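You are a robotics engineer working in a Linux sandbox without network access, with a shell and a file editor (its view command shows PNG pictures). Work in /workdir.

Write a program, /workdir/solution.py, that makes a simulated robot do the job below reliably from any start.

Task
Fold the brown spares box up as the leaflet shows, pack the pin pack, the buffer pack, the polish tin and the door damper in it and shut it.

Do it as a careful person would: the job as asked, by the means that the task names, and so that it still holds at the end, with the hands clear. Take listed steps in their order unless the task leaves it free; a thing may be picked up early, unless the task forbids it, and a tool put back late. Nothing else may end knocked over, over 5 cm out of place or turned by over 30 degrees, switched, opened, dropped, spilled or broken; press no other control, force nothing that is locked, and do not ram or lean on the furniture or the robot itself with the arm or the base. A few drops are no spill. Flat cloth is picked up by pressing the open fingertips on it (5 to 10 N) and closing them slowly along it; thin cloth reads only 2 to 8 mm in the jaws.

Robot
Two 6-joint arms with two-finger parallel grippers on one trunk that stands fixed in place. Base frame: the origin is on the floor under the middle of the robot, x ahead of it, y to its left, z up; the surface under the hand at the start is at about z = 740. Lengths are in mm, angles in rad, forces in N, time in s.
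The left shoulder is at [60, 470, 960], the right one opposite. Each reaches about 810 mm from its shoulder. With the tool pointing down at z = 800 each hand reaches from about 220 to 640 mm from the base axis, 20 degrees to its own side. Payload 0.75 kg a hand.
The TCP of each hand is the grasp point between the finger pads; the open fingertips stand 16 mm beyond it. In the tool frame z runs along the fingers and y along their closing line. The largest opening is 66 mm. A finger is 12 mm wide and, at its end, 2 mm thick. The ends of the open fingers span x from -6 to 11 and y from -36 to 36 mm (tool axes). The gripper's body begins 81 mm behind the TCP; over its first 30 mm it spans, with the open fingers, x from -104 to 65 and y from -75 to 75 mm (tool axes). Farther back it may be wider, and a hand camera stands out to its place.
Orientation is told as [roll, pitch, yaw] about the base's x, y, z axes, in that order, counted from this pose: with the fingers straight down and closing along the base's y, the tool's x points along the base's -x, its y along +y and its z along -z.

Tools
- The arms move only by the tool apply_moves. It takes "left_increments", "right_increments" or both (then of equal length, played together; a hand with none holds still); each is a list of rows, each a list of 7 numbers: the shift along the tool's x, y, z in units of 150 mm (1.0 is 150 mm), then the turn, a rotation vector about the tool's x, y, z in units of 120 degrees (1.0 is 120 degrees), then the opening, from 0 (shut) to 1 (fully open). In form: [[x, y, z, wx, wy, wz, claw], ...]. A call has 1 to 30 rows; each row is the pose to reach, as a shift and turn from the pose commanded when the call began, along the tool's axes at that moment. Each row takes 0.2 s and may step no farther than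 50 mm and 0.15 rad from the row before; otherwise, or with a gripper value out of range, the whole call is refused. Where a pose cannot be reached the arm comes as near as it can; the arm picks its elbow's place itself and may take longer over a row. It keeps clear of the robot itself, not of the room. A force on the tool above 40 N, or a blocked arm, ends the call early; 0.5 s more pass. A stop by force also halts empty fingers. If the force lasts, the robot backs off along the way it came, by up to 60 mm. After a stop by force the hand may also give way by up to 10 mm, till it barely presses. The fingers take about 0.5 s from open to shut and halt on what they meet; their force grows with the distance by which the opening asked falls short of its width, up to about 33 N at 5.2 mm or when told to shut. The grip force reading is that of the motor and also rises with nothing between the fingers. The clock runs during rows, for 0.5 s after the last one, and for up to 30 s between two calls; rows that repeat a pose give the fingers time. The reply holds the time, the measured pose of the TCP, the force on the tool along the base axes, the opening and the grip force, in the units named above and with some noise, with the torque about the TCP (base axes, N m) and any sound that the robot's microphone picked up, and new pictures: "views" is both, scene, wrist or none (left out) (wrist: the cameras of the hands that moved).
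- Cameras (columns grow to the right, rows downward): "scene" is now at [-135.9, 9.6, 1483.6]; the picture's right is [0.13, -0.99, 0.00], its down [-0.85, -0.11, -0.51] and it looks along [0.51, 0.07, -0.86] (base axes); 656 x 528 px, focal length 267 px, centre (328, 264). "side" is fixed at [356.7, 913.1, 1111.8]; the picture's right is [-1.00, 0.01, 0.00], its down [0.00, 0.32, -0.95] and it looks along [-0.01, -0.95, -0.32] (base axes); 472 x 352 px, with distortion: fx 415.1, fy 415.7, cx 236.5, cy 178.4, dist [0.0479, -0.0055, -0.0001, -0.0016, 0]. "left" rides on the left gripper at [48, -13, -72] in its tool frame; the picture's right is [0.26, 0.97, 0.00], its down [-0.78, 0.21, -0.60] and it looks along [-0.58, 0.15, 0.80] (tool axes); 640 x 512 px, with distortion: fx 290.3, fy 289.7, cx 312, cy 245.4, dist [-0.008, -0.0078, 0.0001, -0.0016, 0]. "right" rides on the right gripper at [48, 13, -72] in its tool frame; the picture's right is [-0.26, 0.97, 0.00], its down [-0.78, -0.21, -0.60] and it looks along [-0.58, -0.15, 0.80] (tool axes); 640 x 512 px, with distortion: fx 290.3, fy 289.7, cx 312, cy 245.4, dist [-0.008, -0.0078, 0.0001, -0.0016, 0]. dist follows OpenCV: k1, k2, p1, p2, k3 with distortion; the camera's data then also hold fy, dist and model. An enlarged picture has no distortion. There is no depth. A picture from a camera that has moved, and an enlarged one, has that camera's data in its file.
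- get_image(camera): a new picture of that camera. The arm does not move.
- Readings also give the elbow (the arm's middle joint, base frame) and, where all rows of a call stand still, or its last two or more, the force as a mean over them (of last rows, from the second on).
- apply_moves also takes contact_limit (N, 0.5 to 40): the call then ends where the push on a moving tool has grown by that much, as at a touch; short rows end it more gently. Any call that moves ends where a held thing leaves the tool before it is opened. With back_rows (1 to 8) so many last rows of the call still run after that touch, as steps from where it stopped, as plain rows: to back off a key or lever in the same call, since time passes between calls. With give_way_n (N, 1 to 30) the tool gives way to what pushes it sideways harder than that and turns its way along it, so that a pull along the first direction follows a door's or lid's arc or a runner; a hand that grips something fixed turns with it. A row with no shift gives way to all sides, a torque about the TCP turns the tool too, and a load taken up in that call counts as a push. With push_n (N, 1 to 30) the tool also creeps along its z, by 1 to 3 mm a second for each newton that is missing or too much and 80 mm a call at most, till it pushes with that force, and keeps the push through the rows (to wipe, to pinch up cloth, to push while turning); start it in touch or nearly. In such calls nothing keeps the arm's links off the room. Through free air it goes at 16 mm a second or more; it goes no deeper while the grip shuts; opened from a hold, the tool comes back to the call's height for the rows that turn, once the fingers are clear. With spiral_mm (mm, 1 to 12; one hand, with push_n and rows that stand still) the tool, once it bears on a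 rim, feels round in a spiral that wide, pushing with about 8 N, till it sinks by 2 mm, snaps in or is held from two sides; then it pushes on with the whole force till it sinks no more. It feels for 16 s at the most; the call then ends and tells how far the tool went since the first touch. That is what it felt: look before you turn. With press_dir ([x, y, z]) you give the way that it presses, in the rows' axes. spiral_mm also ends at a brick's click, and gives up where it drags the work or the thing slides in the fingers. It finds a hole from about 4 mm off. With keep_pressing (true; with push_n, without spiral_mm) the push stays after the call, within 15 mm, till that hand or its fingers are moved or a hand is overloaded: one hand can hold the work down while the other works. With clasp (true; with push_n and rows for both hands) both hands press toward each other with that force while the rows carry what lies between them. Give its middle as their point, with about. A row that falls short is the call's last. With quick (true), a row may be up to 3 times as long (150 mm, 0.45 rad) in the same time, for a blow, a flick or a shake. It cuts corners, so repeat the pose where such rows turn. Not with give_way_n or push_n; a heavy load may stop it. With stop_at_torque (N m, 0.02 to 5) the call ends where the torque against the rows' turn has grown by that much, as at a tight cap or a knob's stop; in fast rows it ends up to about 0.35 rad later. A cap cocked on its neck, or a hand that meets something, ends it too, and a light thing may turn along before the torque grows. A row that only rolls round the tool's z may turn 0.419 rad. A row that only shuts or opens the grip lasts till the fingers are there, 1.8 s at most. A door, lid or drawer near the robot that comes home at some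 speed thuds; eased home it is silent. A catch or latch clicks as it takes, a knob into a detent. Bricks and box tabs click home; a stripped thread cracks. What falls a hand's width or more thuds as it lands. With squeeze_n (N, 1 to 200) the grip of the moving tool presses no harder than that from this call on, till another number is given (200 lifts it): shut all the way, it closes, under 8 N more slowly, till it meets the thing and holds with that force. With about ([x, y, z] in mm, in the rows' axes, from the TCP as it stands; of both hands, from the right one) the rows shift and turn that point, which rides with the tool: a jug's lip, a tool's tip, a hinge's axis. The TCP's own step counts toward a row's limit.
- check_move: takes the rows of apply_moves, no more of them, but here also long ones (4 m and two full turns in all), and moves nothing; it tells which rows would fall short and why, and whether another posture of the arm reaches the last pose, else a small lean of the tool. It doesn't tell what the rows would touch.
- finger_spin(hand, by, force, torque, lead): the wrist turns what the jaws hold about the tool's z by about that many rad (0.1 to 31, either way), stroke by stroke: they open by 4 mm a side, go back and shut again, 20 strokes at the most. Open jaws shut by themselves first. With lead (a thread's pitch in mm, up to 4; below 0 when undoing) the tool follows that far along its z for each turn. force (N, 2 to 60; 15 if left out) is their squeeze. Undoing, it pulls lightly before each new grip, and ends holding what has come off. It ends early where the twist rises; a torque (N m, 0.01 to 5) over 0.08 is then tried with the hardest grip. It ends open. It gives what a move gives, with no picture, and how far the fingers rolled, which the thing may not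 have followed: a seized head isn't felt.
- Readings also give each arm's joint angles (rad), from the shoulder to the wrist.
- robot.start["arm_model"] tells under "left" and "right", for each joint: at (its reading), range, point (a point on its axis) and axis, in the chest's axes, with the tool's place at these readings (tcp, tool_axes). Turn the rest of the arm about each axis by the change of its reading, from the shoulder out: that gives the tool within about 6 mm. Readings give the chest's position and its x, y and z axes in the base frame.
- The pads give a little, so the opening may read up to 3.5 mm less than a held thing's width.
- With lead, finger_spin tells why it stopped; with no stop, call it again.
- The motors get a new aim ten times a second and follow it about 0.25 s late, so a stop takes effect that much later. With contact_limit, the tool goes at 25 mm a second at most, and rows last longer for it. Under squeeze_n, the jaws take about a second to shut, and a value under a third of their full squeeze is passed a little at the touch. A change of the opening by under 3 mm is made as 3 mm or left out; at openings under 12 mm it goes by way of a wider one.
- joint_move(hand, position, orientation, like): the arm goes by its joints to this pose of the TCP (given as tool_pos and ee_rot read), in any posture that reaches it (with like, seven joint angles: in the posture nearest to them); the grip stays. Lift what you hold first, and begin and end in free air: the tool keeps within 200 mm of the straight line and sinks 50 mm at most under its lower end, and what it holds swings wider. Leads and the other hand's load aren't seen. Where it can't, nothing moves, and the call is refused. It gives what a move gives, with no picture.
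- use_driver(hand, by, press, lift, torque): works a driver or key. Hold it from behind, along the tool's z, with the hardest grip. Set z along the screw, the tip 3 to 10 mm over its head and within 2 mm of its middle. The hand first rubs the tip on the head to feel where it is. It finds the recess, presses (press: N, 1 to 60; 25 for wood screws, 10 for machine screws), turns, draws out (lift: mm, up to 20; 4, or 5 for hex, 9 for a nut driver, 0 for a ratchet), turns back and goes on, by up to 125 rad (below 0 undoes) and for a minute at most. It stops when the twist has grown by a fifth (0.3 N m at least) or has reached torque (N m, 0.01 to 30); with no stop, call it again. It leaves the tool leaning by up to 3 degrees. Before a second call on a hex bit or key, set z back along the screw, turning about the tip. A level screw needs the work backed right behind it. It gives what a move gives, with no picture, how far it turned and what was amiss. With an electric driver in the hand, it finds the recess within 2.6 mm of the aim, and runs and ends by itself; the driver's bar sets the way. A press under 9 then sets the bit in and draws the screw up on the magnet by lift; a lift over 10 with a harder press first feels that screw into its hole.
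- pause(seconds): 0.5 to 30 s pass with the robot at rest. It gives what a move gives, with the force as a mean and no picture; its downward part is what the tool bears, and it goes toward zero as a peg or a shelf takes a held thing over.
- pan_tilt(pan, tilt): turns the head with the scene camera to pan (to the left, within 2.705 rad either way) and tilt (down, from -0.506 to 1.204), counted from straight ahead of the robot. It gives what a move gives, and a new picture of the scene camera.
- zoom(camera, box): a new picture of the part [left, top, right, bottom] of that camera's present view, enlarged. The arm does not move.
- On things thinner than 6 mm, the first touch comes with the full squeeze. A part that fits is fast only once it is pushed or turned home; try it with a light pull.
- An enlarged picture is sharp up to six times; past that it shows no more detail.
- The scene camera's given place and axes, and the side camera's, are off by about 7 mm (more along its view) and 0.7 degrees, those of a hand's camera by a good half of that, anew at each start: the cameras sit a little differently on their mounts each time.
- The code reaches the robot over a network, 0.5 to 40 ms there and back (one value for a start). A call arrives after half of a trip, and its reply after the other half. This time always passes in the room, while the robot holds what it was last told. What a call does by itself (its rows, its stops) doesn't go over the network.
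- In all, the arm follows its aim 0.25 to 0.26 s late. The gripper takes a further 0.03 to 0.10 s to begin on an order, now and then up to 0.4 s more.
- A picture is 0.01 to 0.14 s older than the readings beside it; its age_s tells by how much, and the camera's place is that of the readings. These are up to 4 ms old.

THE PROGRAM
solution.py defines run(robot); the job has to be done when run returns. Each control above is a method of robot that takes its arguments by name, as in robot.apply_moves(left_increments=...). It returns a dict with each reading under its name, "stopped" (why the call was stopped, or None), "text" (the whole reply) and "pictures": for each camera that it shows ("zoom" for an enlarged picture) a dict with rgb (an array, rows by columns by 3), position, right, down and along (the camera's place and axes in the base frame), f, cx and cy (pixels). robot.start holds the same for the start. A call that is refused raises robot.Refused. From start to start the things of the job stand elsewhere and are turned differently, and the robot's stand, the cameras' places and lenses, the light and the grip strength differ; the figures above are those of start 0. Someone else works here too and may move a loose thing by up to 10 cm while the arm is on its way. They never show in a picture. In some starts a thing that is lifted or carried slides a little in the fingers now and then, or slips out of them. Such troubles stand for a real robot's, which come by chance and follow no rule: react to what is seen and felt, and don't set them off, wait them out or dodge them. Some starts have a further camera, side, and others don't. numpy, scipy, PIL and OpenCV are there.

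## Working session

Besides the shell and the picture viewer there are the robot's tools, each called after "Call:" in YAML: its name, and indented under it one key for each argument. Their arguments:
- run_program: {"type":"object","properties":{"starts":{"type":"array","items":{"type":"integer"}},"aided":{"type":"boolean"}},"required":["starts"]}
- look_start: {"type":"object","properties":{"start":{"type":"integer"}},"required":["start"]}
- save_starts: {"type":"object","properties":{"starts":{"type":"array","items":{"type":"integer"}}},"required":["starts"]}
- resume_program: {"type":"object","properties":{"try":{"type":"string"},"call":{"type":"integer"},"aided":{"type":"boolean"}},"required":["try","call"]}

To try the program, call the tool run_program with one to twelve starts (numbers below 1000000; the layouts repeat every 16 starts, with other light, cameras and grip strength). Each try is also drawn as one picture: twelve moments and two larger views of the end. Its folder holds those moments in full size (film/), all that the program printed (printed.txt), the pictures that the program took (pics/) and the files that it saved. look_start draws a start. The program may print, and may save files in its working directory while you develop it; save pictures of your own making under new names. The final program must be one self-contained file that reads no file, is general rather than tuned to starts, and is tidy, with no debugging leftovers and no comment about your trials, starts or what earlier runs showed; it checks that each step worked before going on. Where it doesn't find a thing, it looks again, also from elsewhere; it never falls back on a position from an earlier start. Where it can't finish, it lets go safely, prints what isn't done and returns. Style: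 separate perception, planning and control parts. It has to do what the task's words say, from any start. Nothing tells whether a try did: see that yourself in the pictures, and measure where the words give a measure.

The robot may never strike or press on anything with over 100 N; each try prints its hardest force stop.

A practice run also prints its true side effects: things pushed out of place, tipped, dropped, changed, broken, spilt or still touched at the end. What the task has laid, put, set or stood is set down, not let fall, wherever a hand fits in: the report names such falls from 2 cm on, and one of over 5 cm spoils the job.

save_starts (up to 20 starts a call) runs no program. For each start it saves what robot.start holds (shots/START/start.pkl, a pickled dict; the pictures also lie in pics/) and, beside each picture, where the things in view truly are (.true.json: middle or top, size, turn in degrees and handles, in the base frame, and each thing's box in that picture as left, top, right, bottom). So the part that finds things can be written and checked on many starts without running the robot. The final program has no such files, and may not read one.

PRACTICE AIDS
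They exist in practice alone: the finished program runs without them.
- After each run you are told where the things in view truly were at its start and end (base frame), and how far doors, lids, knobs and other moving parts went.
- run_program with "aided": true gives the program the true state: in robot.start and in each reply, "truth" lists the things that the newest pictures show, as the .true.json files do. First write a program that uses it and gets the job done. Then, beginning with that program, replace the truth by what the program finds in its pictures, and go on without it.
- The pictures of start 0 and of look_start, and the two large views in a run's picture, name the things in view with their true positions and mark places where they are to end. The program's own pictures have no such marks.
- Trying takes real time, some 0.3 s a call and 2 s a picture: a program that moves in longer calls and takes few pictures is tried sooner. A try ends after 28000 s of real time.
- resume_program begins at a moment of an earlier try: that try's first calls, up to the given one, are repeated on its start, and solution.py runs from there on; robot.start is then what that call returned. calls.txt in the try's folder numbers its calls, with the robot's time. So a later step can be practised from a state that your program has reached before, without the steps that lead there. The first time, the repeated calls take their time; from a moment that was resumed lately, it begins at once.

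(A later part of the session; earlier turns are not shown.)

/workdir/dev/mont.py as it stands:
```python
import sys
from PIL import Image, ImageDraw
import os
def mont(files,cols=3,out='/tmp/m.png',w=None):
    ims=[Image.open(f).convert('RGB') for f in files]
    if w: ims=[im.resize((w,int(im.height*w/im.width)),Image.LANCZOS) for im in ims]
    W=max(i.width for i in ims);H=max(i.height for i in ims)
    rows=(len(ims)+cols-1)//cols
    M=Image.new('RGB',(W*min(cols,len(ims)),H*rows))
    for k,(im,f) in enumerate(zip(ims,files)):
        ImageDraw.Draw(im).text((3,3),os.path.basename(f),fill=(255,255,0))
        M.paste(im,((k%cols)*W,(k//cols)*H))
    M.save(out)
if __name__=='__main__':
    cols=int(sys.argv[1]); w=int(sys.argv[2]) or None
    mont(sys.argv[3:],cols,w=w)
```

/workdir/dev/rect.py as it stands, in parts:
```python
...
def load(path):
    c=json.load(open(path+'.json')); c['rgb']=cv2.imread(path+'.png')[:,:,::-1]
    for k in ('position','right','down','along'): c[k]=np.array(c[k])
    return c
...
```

View /tmp/m.png

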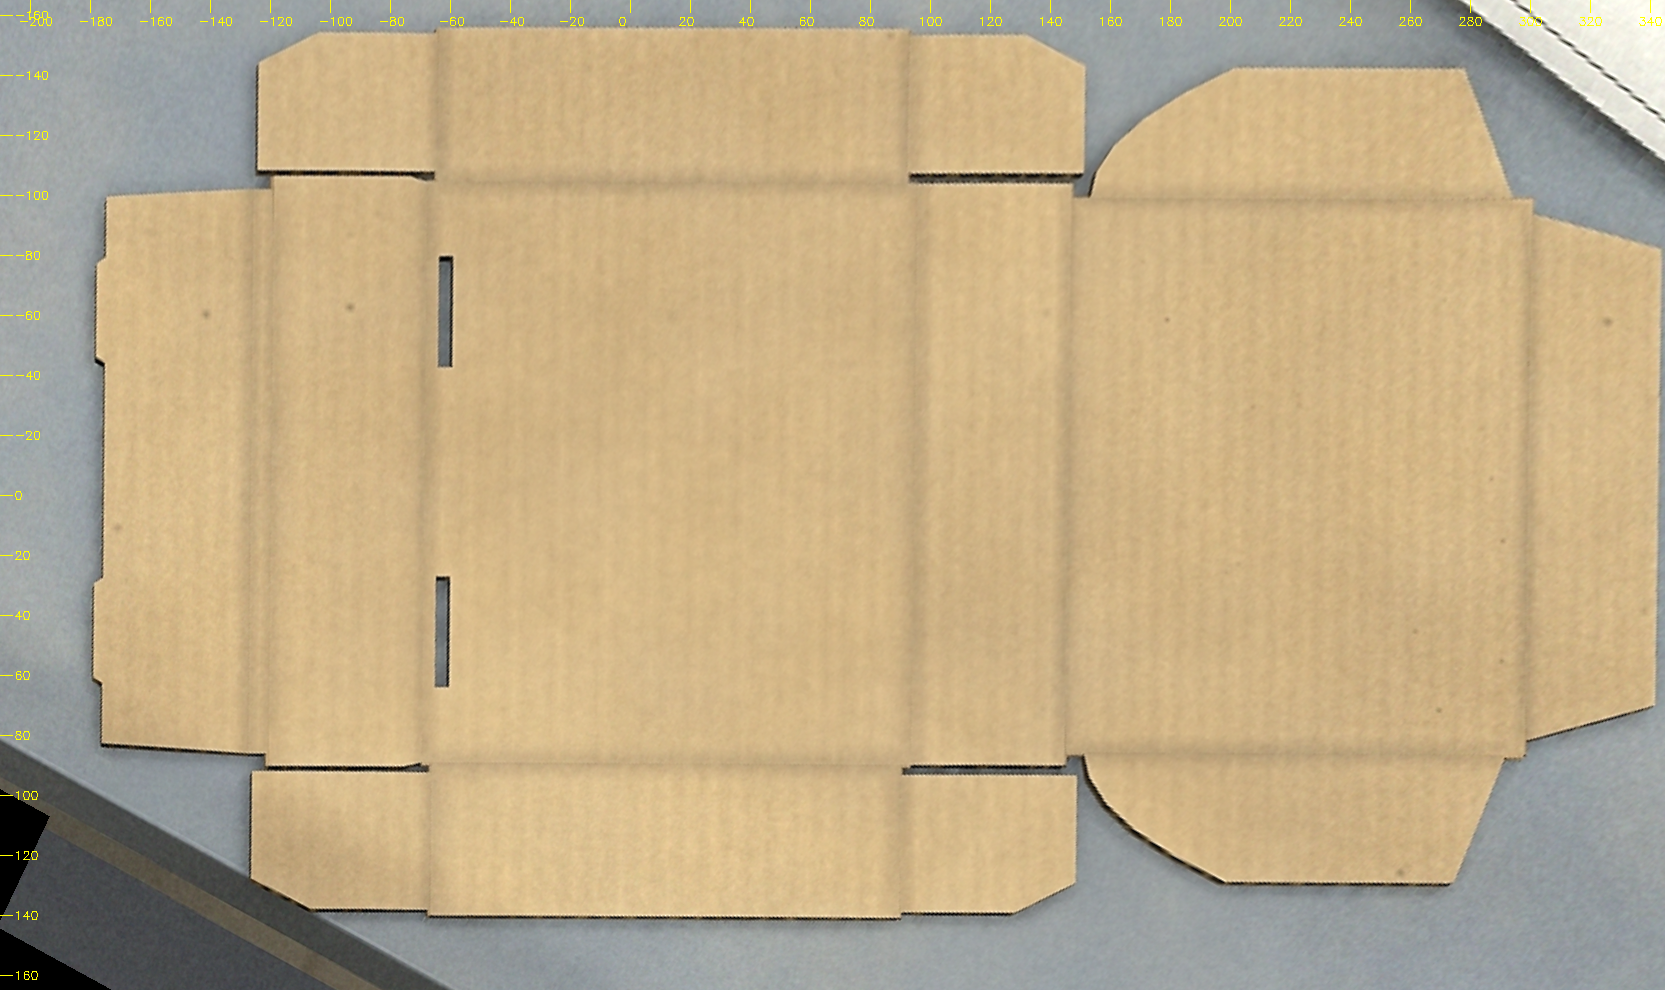

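```bash
cd /workdir
cat > dev/lib.py <<'EOF'
import numpy as np, json, time, pickle
from scipy.spatial.transform import Rotation as Rot
np.set_printoptions(precision=1,suppress=True,linewidth=200)
R0=np.diag([-1.,1,-1])
def rpy2R(r): return Rot.from_euler('xyz',r).as_matrix()@R0
def R2rpy(R): return Rot.from_matrix(R@R0).as_euler('xyz')
def rot(axis,deg):
    a=np.array(axis,float); return Rot.from_rotvec(a/np.linalg.norm(a)*np.radians(deg)).as_matrix()
def rv(R): return Rot.from_matrix(R).as_rotvec()
X,Y,Z=np.eye(3)
def A(*a): return np.array(a,float)
class Bot:
    def __init__(s,robot):
        s.r=robot; s.last=robot.start; s.cmd={}; s.claw={}
        for h in ('left','right'):
            s.cmd[h]=s.pose(h); s.claw[h]=min(1,s.last[h+'_width']/66)
        s.truth={}; s.upd(robot.start)
    def upd(s,r):
        s.last=r
        for t in r.get('truth') or []: s.truth[t['name'].replace('brown spares box ','')]=t
        return r
    def pose(s,h): return np.array(s.last[h+'_tool_pos']),rpy2R(s.last[h+'_ee_rot'])
    def force(s,h): return np.array(s.last[h+'_wrist_force'])
    def jm(s,h,p,R,**k):
        r=s.upd(s.r.joint_move(hand=h,position=[float(v) for v in p],orientation=[float(v) for v in R2rpy(R)],**k)); s.cmd[h]=(np.array(p,float),R); return r
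    def rows(s,h,wps,step,astep):
        p,R=s.cmd[h]; c=s.claw[h]; out=[]
        for w in wps:
            p1=p if w[0] is None else np.array(w[0],float); R1=R if len(w)<2 or w[1] is None else w[1]; c1=c if len(w)<3 or w[2] is None else w[2]
            d=rv(R.T@R1); n=max(1,int(np.ceil(max(np.linalg.norm(p1-p)/step,np.linalg.norm(d)/astep))))
            for i in range(1,n+1): out.append((p+(p1-p)*i/n,R@Rot.from_rotvec(d*i/n).as_matrix(),c+(c1-c)*i/n))
            p,R,c=p1,R1,c1
        return out
    def move(s,step=30,astep=0.12,hold=0,left=None,right=None,**k):
        P={h:s.rows(h,w,step,astep) for h,w in (('left',left),('right',right)) if w}
        n=max(len(v) for v in P.values())+hold
        for v in P.values(): v+= [v[-1]]*(n-len(v))
        for i in range(0,n,30):
            a={}
            for h,v in P.items():
                p,R=s.cmd[h]
                a[h+'_increments']=[[*map(float,R.T@(q-p)/150),*map(float,rv(R.T@Q)/np.radians(120)),float(np.clip(c,0,1))] for q,Q,c in v[i:i+30]]
            kk=dict(k)
            if i+30<n: kk.pop('views',None)
            r=s.upd(s.r.apply_moves(**a,**kk))
            for h,v in P.items():
                q,Q,c=v[min(n,i+30)-1]; s.cmd[h]=(q,Q); s.claw[h]=c
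            if r['stopped']:
                print('STOPPED',r['stopped'])
                for h in P: s.cmd[h]=s.pose(h)
                break
        return r
    def show(s,h,tag=''):
        p,R=s.pose(h); q,Q=s.cmd[h]
        print(f"{tag} t={s.last['time']} {h} pos {p} err {p-q} rot err {np.degrees(rv(R@Q.T))} F {s.force(h)} w {s.last[h+'_width']} g {s.last[h+'_grip_force']}")
    def boxframe(s):
        b=s.truth['brown spares box']; c=np.array(b['centre']); c[2]=740
        return c,rot(Z,b['yaw'])
    def angles(s,r=None):
        r=r or s.last
        return {t['name'].replace('brown spares box ',''):t['now'] for t in r.get('truth') or [] if 'now' in t}
def proj(p,Xw):
    d=np.array(Xw)-p['position']; z=d@p['along']
    return p['cx']+p['f']*(d@p['right'])/z, p['cy']+p.get('fy',p['f'])*(d@p['down'])/z
def zoomat(b,cam,p,Xw,h):
    u,v=proj(p,Xw); H,W=p['rgb'].shape[:2]; w=h*W/H
    u=np.clip(u,w,W-w); v=np.clip(v,h,H-h)
    return b.upd(b.r.zoom(camera=cam,box=[int(u-w),int(v-h),int(u+w),int(v+h)]))
EOF
cat > solution.py <<'EOF'
import sys; sys.path.insert(0,'/workdir/dev')
from lib import *
def run(robot):
    b=Bot(robot)
    c,B=b.boxframe()
    W=lambda u,v,z: c+B@A(u,v,z)
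    RL=rot(Z,-50)@R0; RR=rot(Z,50)@R0
    b.move(left=[(W(0,-40,200),RL,1)],right=[(W(0,220,200),RR,1)],views='both')
    b.show('left'); b.show('right')
    b.move(left=[(W(0,-40,100),RL,1)],right=[(W(0,220,100),RR,1)],views='wrist')
    b.show('left'); b.show('right')
    b.move(left=[(W(0,-40,45),RL,0)],right=[(W(0,220,45),RR,0)],views='wrist')
    b.show('left'); b.show('right')
    for z in list(range(40,-12,-3))+list(range(-8,40,4)):
        r=b.move(left=[(W(0,-40,z),)],right=[(W(0,220,z),)],hold=2)
        print(z,b.pose('left')[0],b.force('left'),b.pose('right')[0],b.force('right'))
        if r['stopped']: break
    print(r['text'])
    print(robot.check_move(left_increments=[[0,0,-0.1,0,0,0,1],[-4,0,0,0,0,0,1]])['text'])
EOF
```

```text
(no output)
```

Call:
run_program:
  starts: [11]
  aided: true

```text
start 11: the program ran to its end; ended at 22 s after 19 calls; force stops 1, the hardest at 49 N; side effects: none; picture: runs/004_start11/film.png
truly, at the start (base frame, mm): brown spares box middle [359.0, 10.0, 741.0], turned 178.0 degrees; pin pack middle [294.0, 256.0, 750.0], turned 78.0 degrees; brown spares box inside top [359.0, 9.0, 743.0], turned 178.0 degrees; buffer pack middle [474.0, 258.0, 749.0], turned 151.0 degrees; polish tin middle [575.0, 207.0, 749.0], turned -77.0 degrees; door damper middle [378.0, 284.0, 748.0], turned -62.0 degrees; brown spares box back wall middle [356.0, -97.0, 741.0], turned to -0.0 degrees (shut 90.0, open 0.0); brown spares box right side middle [237.0, 14.0, 741.0], turned to 0.0 degrees (shut 90.0, open 0.0); brown spares box front wall middle [362.0, 118.0, 741.0], turned to -0.0 degrees (shut 90.0, open 0.0); brown spares box left side middle [481.0, 7.0, 741.0], turned to 0.0 degrees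 (shut 90.0, open 0.0); brown spares box right back ear middle [234.0, -93.0, 741.0], turned to 0.0 degrees (shut 90.0, open 0.0); brown spares box wall top middle [363.0, 146.0, 741.0], turned to -0.0 degrees (shut 90.0, open 0.0); brown spares box left back ear middle [478.0, -100.0, 741.0], turned to 0.0 degrees (shut 90.0, open 0.0); brown spares box right front ear middle [240.0, 121.0, 741.0], turned to -0.0 degrees (shut 90.0, open 0.0); brown spares box left front ear middle [484.0, 114.0, 741.0], turned to -0.0 degrees (shut 90.0, open 0.0); brown spares box inner wall middle [363.0, 175.0, 741.0], turned to -0.0 degrees (shut 90.0, open 0.0)
truly, at the end (base frame, mm): brown spares box middle [359.0, 10.0, 741.0], turned 178.0 degrees; pin pack middle [294.0, 256.0, 750.0], turned 78.0 degrees; brown spares box inside top [359.0, 8.0, 743.0], turned 178.0 degrees; buffer pack middle [474.0, 258.0, 749.0], turned 151.0 degrees; polish tin middle [575.0, 207.0, 749.0], turned -77.0 degrees; door damper middle [378.0, 284.0, 748.0], turned -62.0 degrees; brown spares box lid middle [354.0, -199.0, 741.0], turned to -0.0 degrees (shut 90.0, open 0.0); brown spares box front wall middle [362.0, 117.0, 742.0], turned to 0.0 degrees (shut 90.0, open 0.0); brown spares box lid flap middle [351.0, -297.0, 742.0], turned to 0.1 degrees (shut 90.0, open 0.0); brown spares box wall top middle [363.0, 146.0, 742.0], turned to -0.0 degrees (shut 90.0, open 0.0); brown spares box back wall middle [356.0, -97.0, 742.0], turned to 0.0 degrees (shut 90.0, open 0.0); brown spares box left lid wing middle [465.0, -206.0, 742.0], turned to 0.1 degrees (shut 90.0, open 0.0); brown spares box right lid wing middle [242.0, -200.0, 742.0], turned to 0.1 degrees (shut 90.0, open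 0.0); brown spares box left side middle [482.0, 6.0, 742.0], turned to 0.0 degrees (shut 90.0, open 0.0); brown spares box right side middle [237.0, 13.0, 742.0], turned to 0.0 degrees (shut 90.0, open 0.0); brown spares box inner wall middle [364.0, 174.0, 742.0], turned to -0.0 degrees (shut 90.0, open 0.0)
truly, parts that move: brown spares box back wall turns from 90 (shut) to 0 (open) degrees: -0 at the start, -0 to -0 on the way, 0 at the end; brown spares box right side turns from 90 (shut) to 0 (open) degrees: 0 at the start, 0 to 0 on the way, 0 at the end; brown spares box front wall turns from 90 (shut) to 0 (open) degrees: -0 at the start, -0 to -0 on the way, 0 at the end; brown spares box left side turns from 90 (shut) to 0 (open) degrees: 0 at the start, 0 to 0 on the way, 0 at the end; brown spares box right back ear turns from 90 (shut) to 0 (open) degrees: 0 at the start, 0 to 0 on the way, 0 at the end; brown spares box wall top turns from 90 (shut) to 0 (open) degrees: -0 at the start, -0 to -0 on the way, -0 at the end; brown spares box left back ear turns from 90 (shut) to 0 (open) degrees: 0 at the start, 0 to 0 on the way, 0 at the end; brown spares box right front ear turns from 90 (shut) to 0 (open) degrees: -0 at the start, -0 to -0 on the way, -0 at the end
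1 3. ]
34 [361.9  50.  775.9] [-0.6  1.7  0.4] [ 353.5 -204.9  783.5] [-0.3  1.3  2. ]
31 [362.3  49.9 773.9] [-0.7  0.7  1.9] [ 353.8 -204.8  780.7] [0.3 0.1 2.2]
28 [361.8  50.1 771.6] [-1.1  2.   1.7] [ 353.1 -205.3  777.2] [0.2 0.5 1.8]
25 [361.8  50.5 767.8] [-1.2  2.1  1.4] [ 353.5 -205.3  773.7] [-0.4  0.4  1.5]
22 [362.6  49.3 765.2] [-0.8 -0.9  1.5] [ 353.2 -205.5  770.9] [-0.1 -0.9  1.3]
19 [362.3  50.1 761.3] [-1.   0.6  2.7] [ 353.3 -205.3  767.4] [0.5 0.4 2.2]
16 [362.3  50.  759.2] [-1.9  1.7  5.2] [ 352.9 -205.7  764.5] [ 0.3 -0.9  1.5]
13 [362.7  49.6 759.2] [-5.   5.8  9.4] [ 352.9 -206.   761. ] [-0.5 -0.1  2.4]
10 [363.   49.4 759. ] [-5.1  5.7 11.8] [ 353.  -206.   759.5] [-1.7 -1.9  9.9]
7 [363.1  49.4 758.9] [-5.8  8.2 15.3] [ 353.1 -206.1  759.4] [-3.8 -4.5 15.5]
4 [363.3  49.3 758.8] [-6.2  9.6 19.4] [ 353.3 -206.1  759.3] [-6.7 -7.9 25.3]
1 [363.5  49.3 758.8] [-9.1 13.1 23.9] [ 353.4 -206.1  759.2] [-10.  -10.3  30.9]
STOPPED stopped in row 3 (right hand): the force on the tool passed its limit at 49 N (the readings are from after the stop); the commanded pose is now the measured one
-2 [363.1  49.2 759. ] [-1.9  1.5  1.1] [ 354.9 -206.3  759.6] [0.3 1.7 0.2]
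time: 21.8
left_tool_pos: [363.1, 49.2, 759.0]
left_ee_rot: [0.005, -0.002, -0.873]
left_wrist_force: [-1.9, 1.5, 1.1]
left_mean force: [-9.11, 14.87, 25.75]
left_moment: [-0.04, -0.01, 0.03]
left_width: 0.0
left_grip_force: 23.4
left_joint angles: [0.949, 0.838, 0.0, 1.285, -0.007, 1.018, 0.079]
left_elbow: [213.0, 255.9, 1116.1]
right_tool_pos: [354.9, -206.3, 759.6]
right_ee_rot: [0.005, -0.024, 0.869]
right_wrist_force: [0.3, 1.7, 0.2]
right_mean force: [-12.01, -12.77, 34.75]
right_moment: [-0.08, 0.08, 0.02]
right_width: 0.0
right_grip_force: 0.1
right_joint angles: [0.726, 0.518, 0.0, 1.936, 0.014, 0.665, -0.155]
right_elbow: [210.0, -337.0, 1190.9]
left joints allow a turn about the tool's z of: [3.142, -2.967]
right joints allow a turn about the tool's z of: [3.142, -2.793]
chest position: [-0.0, 0.0, 960.0]
chest axes: [[1.0, 0.0, 0.0001], [0.0, 1.0, 0.0], [-0.0001, 0.0, 1.0]]
head pan, tilt: [-0.056, 1.044]
stops so far: 1, the hardest at 49 N
stopped in row 3 (right hand): the force on the tool passed its limit at 49 N (the readings are from after the stop); the commanded pose is now the measured one
left hand would fall short: row 2 (row 2: joint 2 at its end (1 is at the shoulder); short by 518.0 mm and 0.0 rad; no clear posture reaches the last pose from here)
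```

```bash
cd /workdir; d=$(ls -d runs/* | tail -1); cat $d/printed.txt | cut -c1-400; ls $d/pics | grep png | tr '\n' ' '
```

```text
 t=2.8 left pos [358.3  52.1 937.9] err [-2.1  2.1 -2.1] rot err [0.5 0.  0.3] F [-3.7  5.2 -1.5] w 66.0 g 0.0
 t=2.8 right pos [ 352.3 -209.   932.2] err [ 1.   0.9 -7.8] rot err [-0.3  0.7 -0.3] F [4.8 3.5 0.5] w 66.0 g 0.0
 t=4.1 left pos [360.9  48.1 842.6] err [ 0.5 -1.9  2.6] rot err [ 0.  -0.3  0.1] F [ 0.4 -0.8  1.2] w 66.0 g 0.1
 t=4.1 right pos [ 353.  -206.9  849.1] err [1.7 3.  9.1] rot err [ 1.1 -0.8 -0.2] F [0.2 0.4 1.3] w 66.0 g 0.0
 t=5.2 left pos [361.9  49.2 788.6] err [ 1.5 -0.8  3.6] rot err [ 0.1 -0.1 -0. ] F [ 0.8 -1.1  1.3] w 0.0 g 23.5
 t=5.2 right pos [ 354.4 -204.3  795.1] err [ 3.1  5.6 10.1] rot err [ 1.3 -0.5 -0.3] F [ 0.2 -0.1  1.7] w 0.0 g 25.1
40 [362.1  49.6 782.9] [-0.6  1.1  1.1] [ 354.2 -204.2  790.4] [0.4 0.5 1.8]
37 [362.3  49.4 779.2] [-0.6 -0.4  0.4] [ 353.7 -204.6  786.2] [1.5 0.1 3. ]
34 [361.9  50.  775.9] [-0.6  1.7  0.4] [ 353.5 -204.9  783.5] [-0.3  1.3  2. ]
31 [362.3  49.9 773.9] [-0.7  0.7  1.9] [ 353.8 -204.8  780.7] [0.3 0.1 2.2]
28 [361.8  50.1 771.6] [-1.1  2.   1.7] [ 353.1 -205.3  777.2] [0.2 0.5 1.8]
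25 [361.8  50.5 767.8] [-1.2  2.1  1.4] [ 353.5 -205.3  773.7] [-0.4  0.4  1.5]
22 [362.6  49.3 765.2] [-0.8 -0.9  1.5] [ 353.2 -205.5  770.9] [-0.1 -0.9  1.3]
19 [362.3  50.1 761.3] [-1.   0.6  2.7] [ 353.3 -205.3  767.4] [0.5 0.4 2.2]
16 [362.3  50.  759.2] [-1.9  1.7  5.2] [ 352.9 -205.7  764.5] [ 0.3 -0.9  1.5]
13 [362.7  49.6 759.2] [-5.   5.8  9.4] [ 352.9 -206.   761. ] [-0.5 -0.1  2.4]
10 [363.   49.4 759. ] [-5.1  5.7 11.8] [ 353.  -206.   759.5] [-1.7 -1.9  9.9]
7 [363.1  49.4 758.9] [-5.8  8.2 15.3] [ 353.1 -206.1  759.4] [-3.8 -4.5 15.5]
4 [363.3  49.3 758.8] [-6.2  9.6 19.4] [ 353.3 -206.1  759.3] [-6.7 -7.9 25.3]
1 [363.5  49.3 758.8] [-9.1 13.1 23.9] [ 353.4 -206.1  759.2] [-10.  -10.3  30.9]
STOPPED stopped in row 3 (right hand): the force on the tool passed its limit at 49 N (the readings are from after the stop); the commanded pose is now the measured one
-2 [363.1  49.2 759. ] [-1.9  1.5  1.1] [ 354.9 -206.3  759.6] [0.3 1.7 0.2]
time: 21.8
left_tool_pos: [363.1, 49.2, 759.0]
left_ee_rot: [0.005, -0.002, -0.873]
left_wrist_force: [-1.9, 1.5, 1.1]
left_mean force: [-9.11, 14.87, 25.75]
left_moment: [-0.04, -0.01, 0.03]
left_width: 0.0
left_grip_force: 23.4
left_joint angles: [0.949, 0.838, 0.0, 1.285, -0.007, 1.018, 0.079]
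left_elbow: [213.0, 255.9, 1116.1]
right_tool_pos: [354.9, -206.3, 759.6]
right_ee_rot: [0.005, -0.024, 0.869]
right_wrist_force: [0.3, 1.7, 0.2]
right_mean force: [-12.01, -12.77, 34.75]
right_moment: [-0.08, 0.08, 0.02]
right_width: 0.0
right_grip_force: 0.1
right_joint angles: [0.726, 0.518, 0.0, 1.936, 0.014, 0.665, -0.155]
right_elbow: [210.0, -337.0, 1190.9]
left joints allow a turn about the tool's z of: [3.142, -2.967]
right joints allow a turn about the tool's z of: [3.142, -2.793]
chest position: [-0.0, 0.0, 960.0]
chest axes: [[1.0, 0.0, 0.0001], [0.0, 1.0, 0.0], [-0.0001, 0.0, 1.0]]
head pan, tilt: [-0.056, 1.044]
stops so far: 1, the hardest at 49 N
stopped in row 3 (right hand): the force on the tool passed its limit at 49 N (the readings are from after the stop); the commanded pose is now the measured one
left hand would fall short: row 2 (row 2: joint 2 at its end (1 is at the shoulder); short by 518.0 mm and 0.0 rad; no clear posture reaches the last pose from here)
000_left.png 000_right.png 000_scene.png 000_side.png 001_left.png 001_right.png 001_scene.png 002_left.png 002_right.png 003_left.png 003_right.png 
```

```bash
cd /workdir/runs/004_start11/pics; python3 /workdir/dev/mont.py 3 480 001_left.png 002_left.png 003_left.png 001_right.png 002_right.png 003_right.png
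```

```text
(no output)
```

View /tmp/m.png

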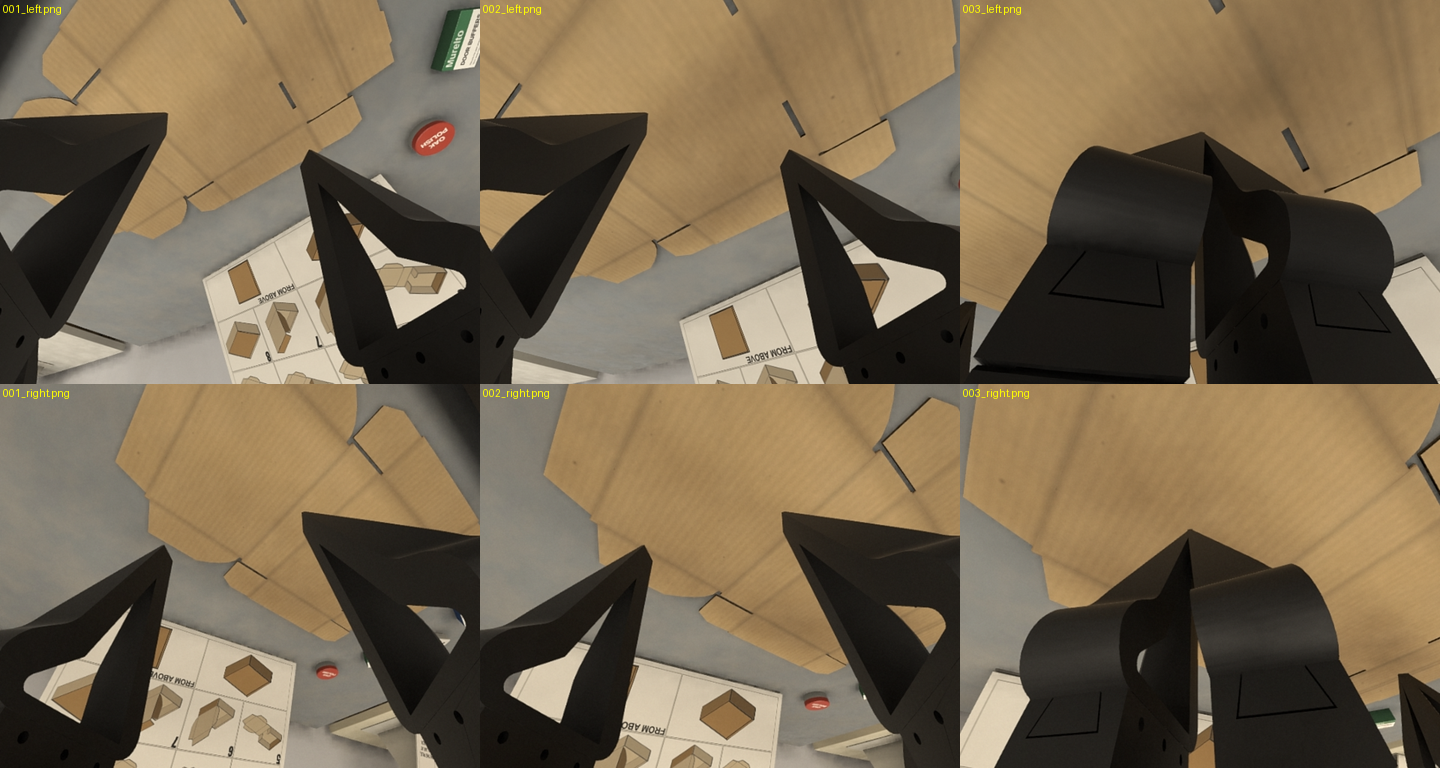

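```bash
cd /workdir; cat >> dev/lib.py <<'EOF'
def settle(b,goals,n=3,tol=1.5,**k):
    """goals {hand:(p,R)}; correct the command by the error of the reading"""
    for i in range(n):
        w={}
        for h,(p,R) in goals.items():
            q,Q=b.pose(h); e=p-q
            if np.linalg.norm(e)>tol: w[h]=[(b.cmd[h][0]+e,b.cmd[h][1])]
        if not w: break
        b.move(**w,**k)
def look(b,cam='side'):
    r=b.upd(b.r.get_image(camera=cam)); return b.angles(r)
EOF
cat > solution.py <<'EOF'
import sys; sys.path.insert(0,'/workdir/dev')
from lib import *
def run(robot):
    b=Bot(robot)
    c,B=b.boxframe()
    W=lambda u,v,z: c+B@A(u,v,z)
    U,V=B[:,0],B[:,1]
    # left holds
    RL=rot(X,-25)@rot(Z,-90)@R0
    RL=rot(X,-20)@rot(Z,90)@R0
    RR=rot(Y,5)@rot(X,20)@rot(Z,-92)@R0
    tipL=A(8,0,16)
    pl=lambda z: W(0,-60,z)-RL@tipL
    b.jm('left',pl(150),RL)
    sy=1 if (RR@Y)@U<0 else -1
    tipR=A(-6,sy*33,16)
    pr=lambda u,z: W(u,30,z)-RR@tipR
    b.jm('right',pr(-160,120),RR)
    b.show('left');b.show('right')
    b.move(left=[(pl(25),RL,1)],right=[(pr(-160,25),RR,1)])
    settle(b,{'left':(pl(20),RL),'right':(pr(-160,20),RR)})
    b.show('left');b.show('right')
    b.move(left=[(b.cmd['left'][0]-Z*26,)],right=[(b.cmd['right'][0]-Z*23,)],step=5,views='both')
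    b.show('left');b.show('right')
    p=b.upd(robot.get_image(camera='side'))['pictures']['side']
    zoomat(b,'side',p,W(-100,0,40),60)
    p0=b.cmd['right'][0]
    for d in range(4,26,3):
        b.move(right=[(p0+U*d,)],hold=1)
        b.show('right',d)
    zoomat(b,'side',p,W(-100,0,40),60); print(b.angles())
    p0=b.cmd['right'][0]
    for a in (10,20,30,45):
        b.move(right=[(p0+U*51*(1-np.cos(np.radians(a)))+Z*51*np.sin(np.radians(a)),)],step=4,hold=1)
        b.show('right',a)
        zoomat(b,'side',p,W(-100,0,40),60); print(b.angles())
EOF
cat > dev/p.sh <<'EOF'
#!/bin/bash
# print last run
d=$(ls -d /workdir/runs/* | sort -V | tail -1); echo $d; cut -c1-${1:-260} $d/printed.txt; ls $d/pics | grep png | grep -v ^000 | sed 's/.png//' | tr '\n' ' '
EOF
chmod +x dev/p.sh
```

```text
(no output)
```

Call:
run_program:
  starts: [11]
  aided: true

```text
start 11: the program ran to its end; ended at 22 s after 26 calls; force stops 0; side effects: spares box is still touched; spares box left side is still touched; picture: runs/005_start11/film.png
truly, at the start (base frame, mm): brown spares box middle [359.0, 10.0, 741.0], turned 178.0 degrees; pin pack middle [294.0, 256.0, 750.0], turned 78.0 degrees; brown spares box inside top [359.0, 9.0, 743.0], turned 178.0 degrees; buffer pack middle [474.0, 258.0, 749.0], turned 151.0 degrees; polish tin middle [575.0, 207.0, 749.0], turned -77.0 degrees; door damper middle [378.0, 284.0, 748.0], turned -62.0 degrees; brown spares box back wall middle [356.0, -97.0, 741.0], turned to -0.0 degrees (shut 90.0, open 0.0); brown spares box right side middle [237.0, 14.0, 741.0], turned to 0.0 degrees (shut 90.0, open 0.0); brown spares box front wall middle [362.0, 118.0, 741.0], turned to -0.0 degrees (shut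 90.0, open 0.0); brown spares box left side middle [481.0, 7.0, 741.0], turned to 0.0 degrees (shut 90.0, open 0.0); brown spares box right back ear middle [234.0, -93.0, 741.0], turned to 0.0 degrees (shut 90.0, open 0.0); brown spares box wall top middle [363.0, 146.0, 741.0], turned to -0.0 degrees (shut 90.0, open 0.0); brown spares box left back ear middle [478.0, -100.0, 741.0], turned to 0.0 degrees (shut 90.0, open 0.0); brown spares box right front ear middle [240.0, 121.0, 741.0], turned to -0.0 degrees (shut 90.0, open 0.0); brown spares box left front ear middle [484.0, 114.0, 741.0], turned to -0.0 degrees (shut 90.0, open 0.0); brown spares box inner wall middle [363.0, 175.0, 741.0], turned to -0.0 degrees (shut 90.0, open 0.0)
truly, at the end (base frame, mm): brown spares box middle [353.0, 0.0, 742.0], turned 173.0 degrees; pin pack middle [294.0, 256.0, 750.0], turned 78.0 degrees; brown spares box inside top [353.0, -1.0, 743.0], turned 173.0 degrees; buffer pack middle [474.0, 258.0, 749.0], turned 151.0 degrees; polish tin middle [575.0, 207.0, 749.0], turned -77.0 degrees; door damper middle [378.0, 284.0, 748.0], turned -62.0 degrees; brown spares box front wall middle [365.0, 107.0, 741.0], turned to 0.0 degrees (shut 90.0, open 0.0); brown spares box left side middle [474.0, -14.0, 746.0], turned to 9.5 degrees (shut 90.0, open 0.0); brown spares box wall top middle [369.0, 135.0, 742.0], turned to -0.0 degrees (shut 90.0, open 0.0); brown spares box left back ear middle [461.0, -120.0, 746.0], turned to 0.0 degrees (shut 90.0, open 0.0); brown spares box inner wall middle [372.0, 164.0, 742.0], turned to -0.0 degrees (shut 90.0, open 0.0); brown spares box right front ear middle [244.0, 121.0, 742.0], turned to 0.0 degrees (shut 90.0, open 0.0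); brown spares box left front ear middle [486.0, 93.0, 746.0], turned to 0.0 degrees (shut 90.0, open 0.0); brown spares box back wall middle [340.0, -106.0, 742.0], turned to -0.0 degrees (shut 90.0, open 0.0); brown spares box right side middle [232.0, 15.0, 742.0], turned to 0.0 degrees (shut 90.0, open 0.0); brown spares box left lid wing middle [439.0, -224.0, 742.0], turned to 0.0 degrees (shut 90.0, open 0.0)
truly, parts that move: brown spares box back wall turns from 90 (shut) to 0 (open) degrees: -0 at the start, -0 to -0 on the way, -0 at the end; brown spares box right side turns from 90 (shut) to 0 (open) degrees: 0 at the start, 0 to 0 on the way, 0 at the end; brown spares box front wall turns from 90 (shut) to 0 (open) degrees: -0 at the start, -0 to -0 on the way, 0 at the end; brown spares box left side turns from 90 (shut) to 0 (open) degrees: 0 at the start, 0 to 9.5 on the way, 9.5 at the end; brown spares box right back ear turns from 90 (shut) to 0 (open) degrees: 0 at the start, 0 to 0 on the way, 0 at the end; brown spares box wall top turns from 90 (shut) to 0 (open) degrees: -0 at the start, -0 to -0 on the way, -0 at the end; brown spares box left back ear turns from 90 (shut) to 0 (open) degrees: 0 at the start, 0 to 0 on the way, 0 at the end; brown spares box right front ear turns from 90 (shut) to 0 (open) degrees: -0 at the start, -0 to -0 on the way, 0 at the end
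rr [-0.6  0.5  0.1] F [-3.9 -3.5  3. ] w 66.0 g 0.1
4 t=10.0 right pos [488.1 -24.5 760.3] err [ 1.4 -2.6 -5.6] rot err [-0.2  0.1 -0.1] F [6.5 3.4 9.1] w 65.8 g 0.0
7 t=10.9 right pos [487.8 -24.7 760.2] err [ 4.1 -2.9 -5.7] rot err [ 0.1 -0.3  0. ] F [10.7  7.9  6. ] w 66.0 g 0.2
10 t=11.8 right pos [486.4 -25.4 760. ] err [ 5.7 -3.7 -5.9] rot err [ 0.1 -0.4 -0.1] F [12.1  8.2  6.2] w 66.0 g 0.3
13 t=12.7 right pos [484.2 -26.3 759.9] err [ 6.5 -4.7 -6. ] rot err [-0.  -0.5 -0.3] F [12.4  7.4  6.6] w 66.0 g 0.0
16 t=13.6 right pos [482.2 -27.1 759.9] err [ 7.5 -5.6 -6. ] rot err [-0.2 -0.4 -0.3] F [11.8  7.2  6.1] w 66.0 g 0.2
19 t=14.5 right pos [480.1 -27.8 760. ] err [ 8.4 -6.4 -5.9] rot err [-0.3 -0.4 -0.4] F [12.1  5.5  6.4] w 66.0 g 0.0
22 t=15.4 right pos [477.4 -28.5 760. ] err [ 8.7 -7.2 -5.9] rot err [-0.3 -0.5 -0.6] F [12.3  6.5  5.8] w 66.0 g 0.0
25 t=16.3 right pos [476.4 -28.8 759.9] err [10.7 -7.6 -6. ] rot err [-0.3 -0.5 -0.6] F [13.5  6.3  5.6] w 66.0 g 0.3
{'left side': -0.0, 'front wall': 0.0, 'wall top': -0.0, 'left back ear': 0.0, 'inner wall': -0.0, 'right front ear': 0.0, 'left front ear': 0.0, 'back wall': 0.0, 'right side': 0.0, 'left lid wing': 0.0}
10 t=17.6 right pos [474.8 -31.3 760.3] err [  9.9 -10.1 -14.5] rot err [-0.8 -0.2 -0.9] F [10.9  2.2  1.4] w 66.0 g 0.1
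{'left side': 0.0, 'front wall': 0.0, 'wall top': -0.0, 'left back ear': 0.0, 'inner wall': -0.0, 'right front ear': 0.0, 'left front ear': 0.0, 'back wall': -0.0, 'right side': 0.0, 'left lid wing': 0.0}
20 t=18.9 right pos [472.3 -35.3 760.5] err [  9.7 -14.2 -22.9] rot err [-1.5  0.3 -1.2] F [13.8  2.9 -1.1] w 66.0 g 0.0
{'left side': 0.0, 'front wall': 0.0, 'wall top': -0.0, 'left back ear': 0.0, 'inner wall': -0.0, 'right front ear': 0.0, 'left front ear': 0.0, 'back wall': -0.0, 'right side': 0.0, 'left lid wing': 0.0}
30 t=20.2 right pos [469.3 -39.5 761.5] err [ 10.4 -18.5 -29.9] rot err [-2.3  0.9 -1.6] F [13.5  1.6 -3.6] w 66.0 g 0.1
{'left side': 1.0, 'front wall': 0.0, 'wall top': -0.0, 'left back ear': 0.0, 'inner wall': -0.0, 'right front ear': 0.0, 'left front ear': 0.0, 'back wall': -0.0, 'right side': 0.0, 'left lid wing': 0.0}
45 t=21.8 right pos [464.1 -45.  769.5] err [ 13.3 -24.3 -32.5] rot err [-2.9  1.3 -2.1] F [16.5  1.  -2.4] w 66.0 g 0.1
{'front wall': 0.0, 'left side': 9.5, 'wall top': -0.0, 'left back ear': 0.0, 'inner wall': -0.0, 'right front ear': 0.0, 'left front ear': 0.0, 'back wall': -0.0, 'right side': 0.0, 'left lid wing': 0.0}
```

```bash
cd /workdir; dev/p.sh; d=$(ls -d runs/* | tail -1); python3 dev/mont.py 3 0 $d/pics/*zoom.png
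```

```text
/workdir/runs/005_start11
 t=3.7 left pos [358.9  87.1 896.4] err [-2.2  4.1 -5.9] rot err [ 0.9  0.5 -0.1] F [-2.9  3.   0.5] w 66.0 g 0.0
 t=3.7 right pos [484.  -25.5 874.5] err [-2.7 -1.2 -5.8] rot err [-0.7  0.2  0.6] F [-2.7 -1.3  1.5] w 66.0 g 0.0
 t=7.3 left pos [360.8  82.5 772.4] err [-4.6  3.3 -5.4] rot err [ 0.7  0.6 -0.1] F [-3.3  3.   1. ] w 66.0 g 0.0
 t=7.3 right pos [487.6 -23.8 780.5] err [-3.1 -1.7 -8.4] rot err [-0.4  0.4  0.3] F [-7.2 -6.   2.1] w 66.0 g 0.0
 t=9.0 left pos [363.3  80.2 758.9] err [-2.1  1.   7.1] rot err [ 0.   0.4 -0.1] F [-5.1  7.9 16.9] w 66.0 g 0.0
 t=9.0 right pos [487.7 -24.7 760.7] err [-3.  -2.6 -5.2] rot err [-0.6  0.5  0.1] F [-3.9 -3.5  3. ] w 66.0 g 0.1
4 t=10.0 right pos [488.1 -24.5 760.3] err [ 1.4 -2.6 -5.6] rot err [-0.2  0.1 -0.1] F [6.5 3.4 9.1] w 65.8 g 0.0
7 t=10.9 right pos [487.8 -24.7 760.2] err [ 4.1 -2.9 -5.7] rot err [ 0.1 -0.3  0. ] F [10.7  7.9  6. ] w 66.0 g 0.2
10 t=11.8 right pos [486.4 -25.4 760. ] err [ 5.7 -3.7 -5.9] rot err [ 0.1 -0.4 -0.1] F [12.1  8.2  6.2] w 66.0 g 0.3
13 t=12.7 right pos [484.2 -26.3 759.9] err [ 6.5 -4.7 -6. ] rot err [-0.  -0.5 -0.3] F [12.4  7.4  6.6] w 66.0 g 0.0
16 t=13.6 right pos [482.2 -27.1 759.9] err [ 7.5 -5.6 -6. ] rot err [-0.2 -0.4 -0.3] F [11.8  7.2  6.1] w 66.0 g 0.2
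19 t=14.5 right pos [480.1 -27.8 760. ] err [ 8.4 -6.4 -5.9] rot err [-0.3 -0.4 -0.4] F [12.1  5.5  6.4] w 66.0 g 0.0
22 t=15.4 right pos [477.4 -28.5 760. ] err [ 8.7 -7.2 -5.9] rot err [-0.3 -0.5 -0.6] F [12.3  6.5  5.8] w 66.0 g 0.0
25 t=16.3 right pos [476.4 -28.8 759.9] err [10.7 -7.6 -6. ] rot err [-0.3 -0.5 -0.6] F [13.5  6.3  5.6] w 66.0 g 0.3
{'left side': -0.0, 'front wall': 0.0, 'wall top': -0.0, 'left back ear': 0.0, 'inner wall': -0.0, 'right front ear': 0.0, 'left front ear': 0.0, 'back wall': 0.0, 'right side': 0.0, 'left lid wing': 0.0}
10 t=17.6 right pos [474.8 -31.3 760.3] err [  9.9 -10.1 -14.5] rot err [-0.8 -0.2 -0.9] F [10.9  2.2  1.4] w 66.0 g 0.1
{'left side': 0.0, 'front wall': 0.0, 'wall top': -0.0, 'left back ear': 0.0, 'inner wall': -0.0, 'right front ear': 0.0, 'left front ear': 0.0, 'back wall': -0.0, 'right side': 0.0, 'left lid wing': 0.0}
20 t=18.9 right pos [472.3 -35.3 760.5] err [  9.7 -14.2 -22.9] rot err [-1.5  0.3 -1.2] F [13.8  2.9 -1.1] w 66.0 g 0.0
{'left side': 0.0, 'front wall': 0.0, 'wall top': -0.0, 'left back ear': 0.0, 'inner wall': -0.0, 'right front ear': 0.0, 'left front ear': 0.0, 'back wall': -0.0, 'right side': 0.0, 'left lid wing': 0.0}
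30 t=20.2 right pos [469.3 -39.5 761.5] err [ 10.4 -18.5 -29.9] rot err [-2.3  0.9 -1.6] F [13.5  1.6 -3.6] w 66.0 g 0.1
{'left side': 1.0, 'front wall': 0.0, 'wall top': -0.0, 'left back ear': 0.0, 'inner wall': -0.0, 'right front ear': 0.0, 'left front ear': 0.0, 'back wall': -0.0, 'right side': 0.0, 'left lid wing': 0.0}
45 t=21.8 right pos [464.1 -45.  769.5] err [ 13.3 -24.3 -32.5] rot err [-2.9  1.3 -2.1] F [16.5  1.  -2.4] w 66.0 g 0.1
{'front wall': 0.0, 'left side': 9.5, 'wall top': -0.0, 'left back ear': 0.0, 'inner wall': -0.0, 'right front ear': 0.0, 'left front ear': 0.0, 'back wall': -0.0, 'right side': 0.0, 'left lid wing': 0.0}
008_left 008_right 008_scene 009_side 010_zoom 020_zoom 022_zoom 024_zoom 027_zoom 029_zoom 
```

View /tmp/m.png

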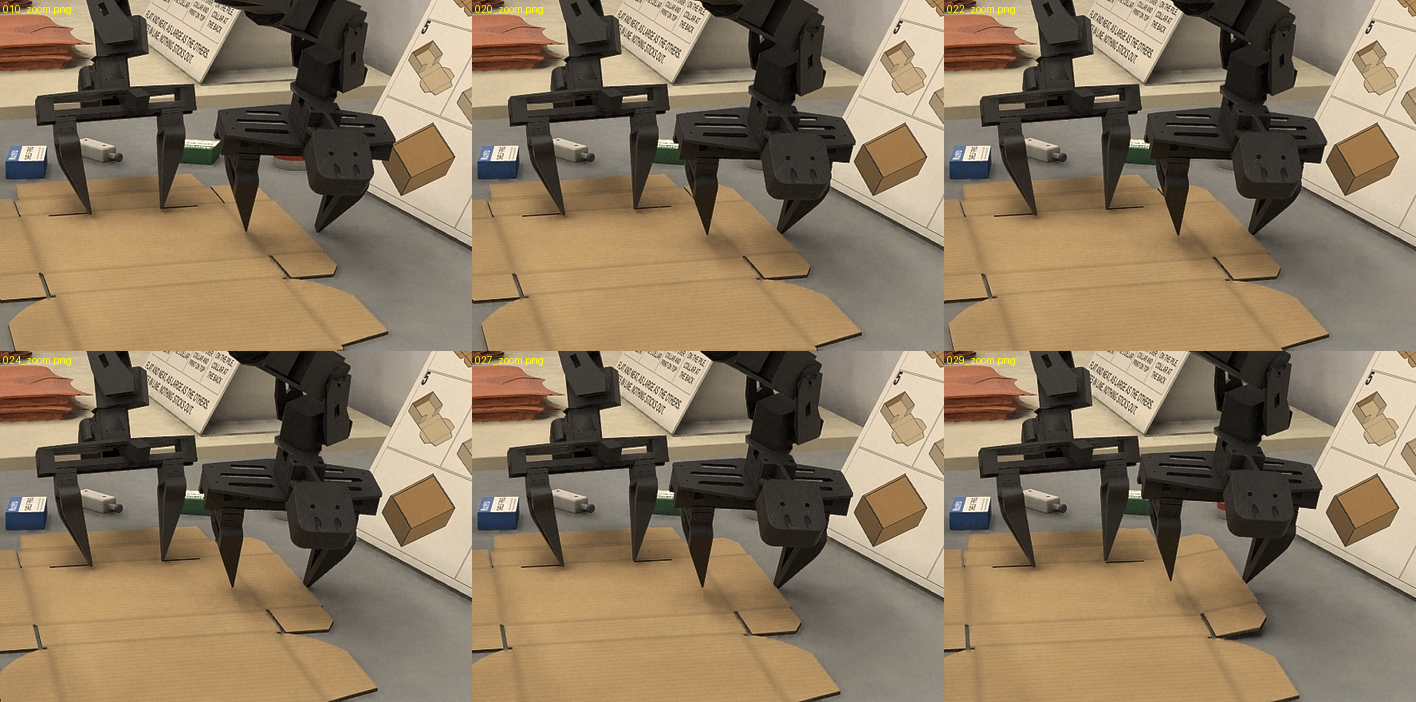

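```bash
cd /workdir; cat > dev/kin.py <<'EOF'
import numpy as np
from scipy.spatial.transform import Rotation as Rot
def axrot(a,t):
    x,y,z=a; c,s=np.cos(t),np.sin(t); C=1-c
    return np.array([[c+x*x*C,x*y*C-z*s,x*z*C+y*s],[y*x*C+z*s,c+y*y*C,y*z*C-x*s],[z*x*C-y*s,z*y*C+x*s,c+z*z*C]])
def rv(R): return Rot.from_matrix(R).as_rotvec()
IDX=[0,1,3,4,5,6]
class Kin:
    def __init__(s,start,h):
        m=start['arm_model'][h]; C=np.array([0,0,960.])
        s.q0=np.array(m['at'])[IDX]; s.lim=np.array(m['range'])[IDX]
        s.P=np.array(m['point'])[IDX]+C; s.Ax=np.array(m['axis'])[IDX]; s.Ax/=np.linalg.norm(s.Ax,axis=1)[:,None]
        s.p0=np.array(m['tcp'])+C; s.R0=Rot.from_matrix(np.array(m['tool_axes']).T).as_matrix()
    def fk(s,q,full=False):
        R=np.eye(3);t=np.zeros(3);P=[];Ax=[]
        for i in range(6):
            P.append(R@s.P[i]+t);Ax.append(R@s.Ax[i])
            Q=axrot(s.Ax[i],q[i]-s.q0[i]); t=t+R@(s.P[i]-Q@s.P[i]); R=R@Q
        p=R@s.p0+t
        if full:
            P=np.array(P);Ax=np.array(Ax)
            return p,R@s.R0,np.vstack([np.cross(Ax,p-P).T,Ax.T]),P
        return p,R@s.R0
    def ik(s,p,R,q):
        q=np.array(q,float)
        for i in range(60):
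            a,Q,J,_=s.fk(q,True); e=np.r_[p-a,200*rv(R@Q.T)]; J=J*np.array([1,1,1,200,200,200])[:,None]
            if np.abs(e).max()<0.01: break
            d=np.linalg.solve(J.T@J+4*np.eye(6),J.T@e); q+=d*min(1,0.4/np.abs(d).max())
        return q,np.abs(e).max()
EOF
cat > solution.py <<'EOF'
import sys; sys.path.insert(0,'/workdir/dev')
from lib import *
from kin import *
def run(robot):
    b=Bot(robot); K={h:Kin(robot.start,h) for h in ('left','right')}
    log=[]
    q={}
    for h,s in (('left',1),('right',-1)):
        R=rot(X,-20*s)@rot(Z,-50*s)@R0
        b.jm(h,A(380,130*s,900),R)
        q[h]=K[h].ik(*b.cmd[h],np.array(b.last[h+'_joint angles'])[IDX])[0]
    def go(dq,hold=0):
        w={h:[K[h].fk(q[h]+dq)] for h in q}
        r=b.move(**w,hold=hold)
        log.append(({h:q[h]+dq for h in q},{k:v for k,v in r.items() if k not in('pictures','truth')}))
    for j in range(6):
        sc=[1,1,1,2,2,2][j]
        for d in [0.06,0.08,0.07,0.06,0.05,0.04,0.03,0.02,0.01,0,-0.06,-0.05,-0.04,-0.03,-0.02,-0.01,0]:
            dq=np.zeros(6); dq[j]=d*sc; go(dq)
    go(np.zeros(6),10);go(np.zeros(6),10)
    pickle.dump((robot.start['arm_model'],log),open('log.pkl','wb'))
EOF
```

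```text
(no output)
```

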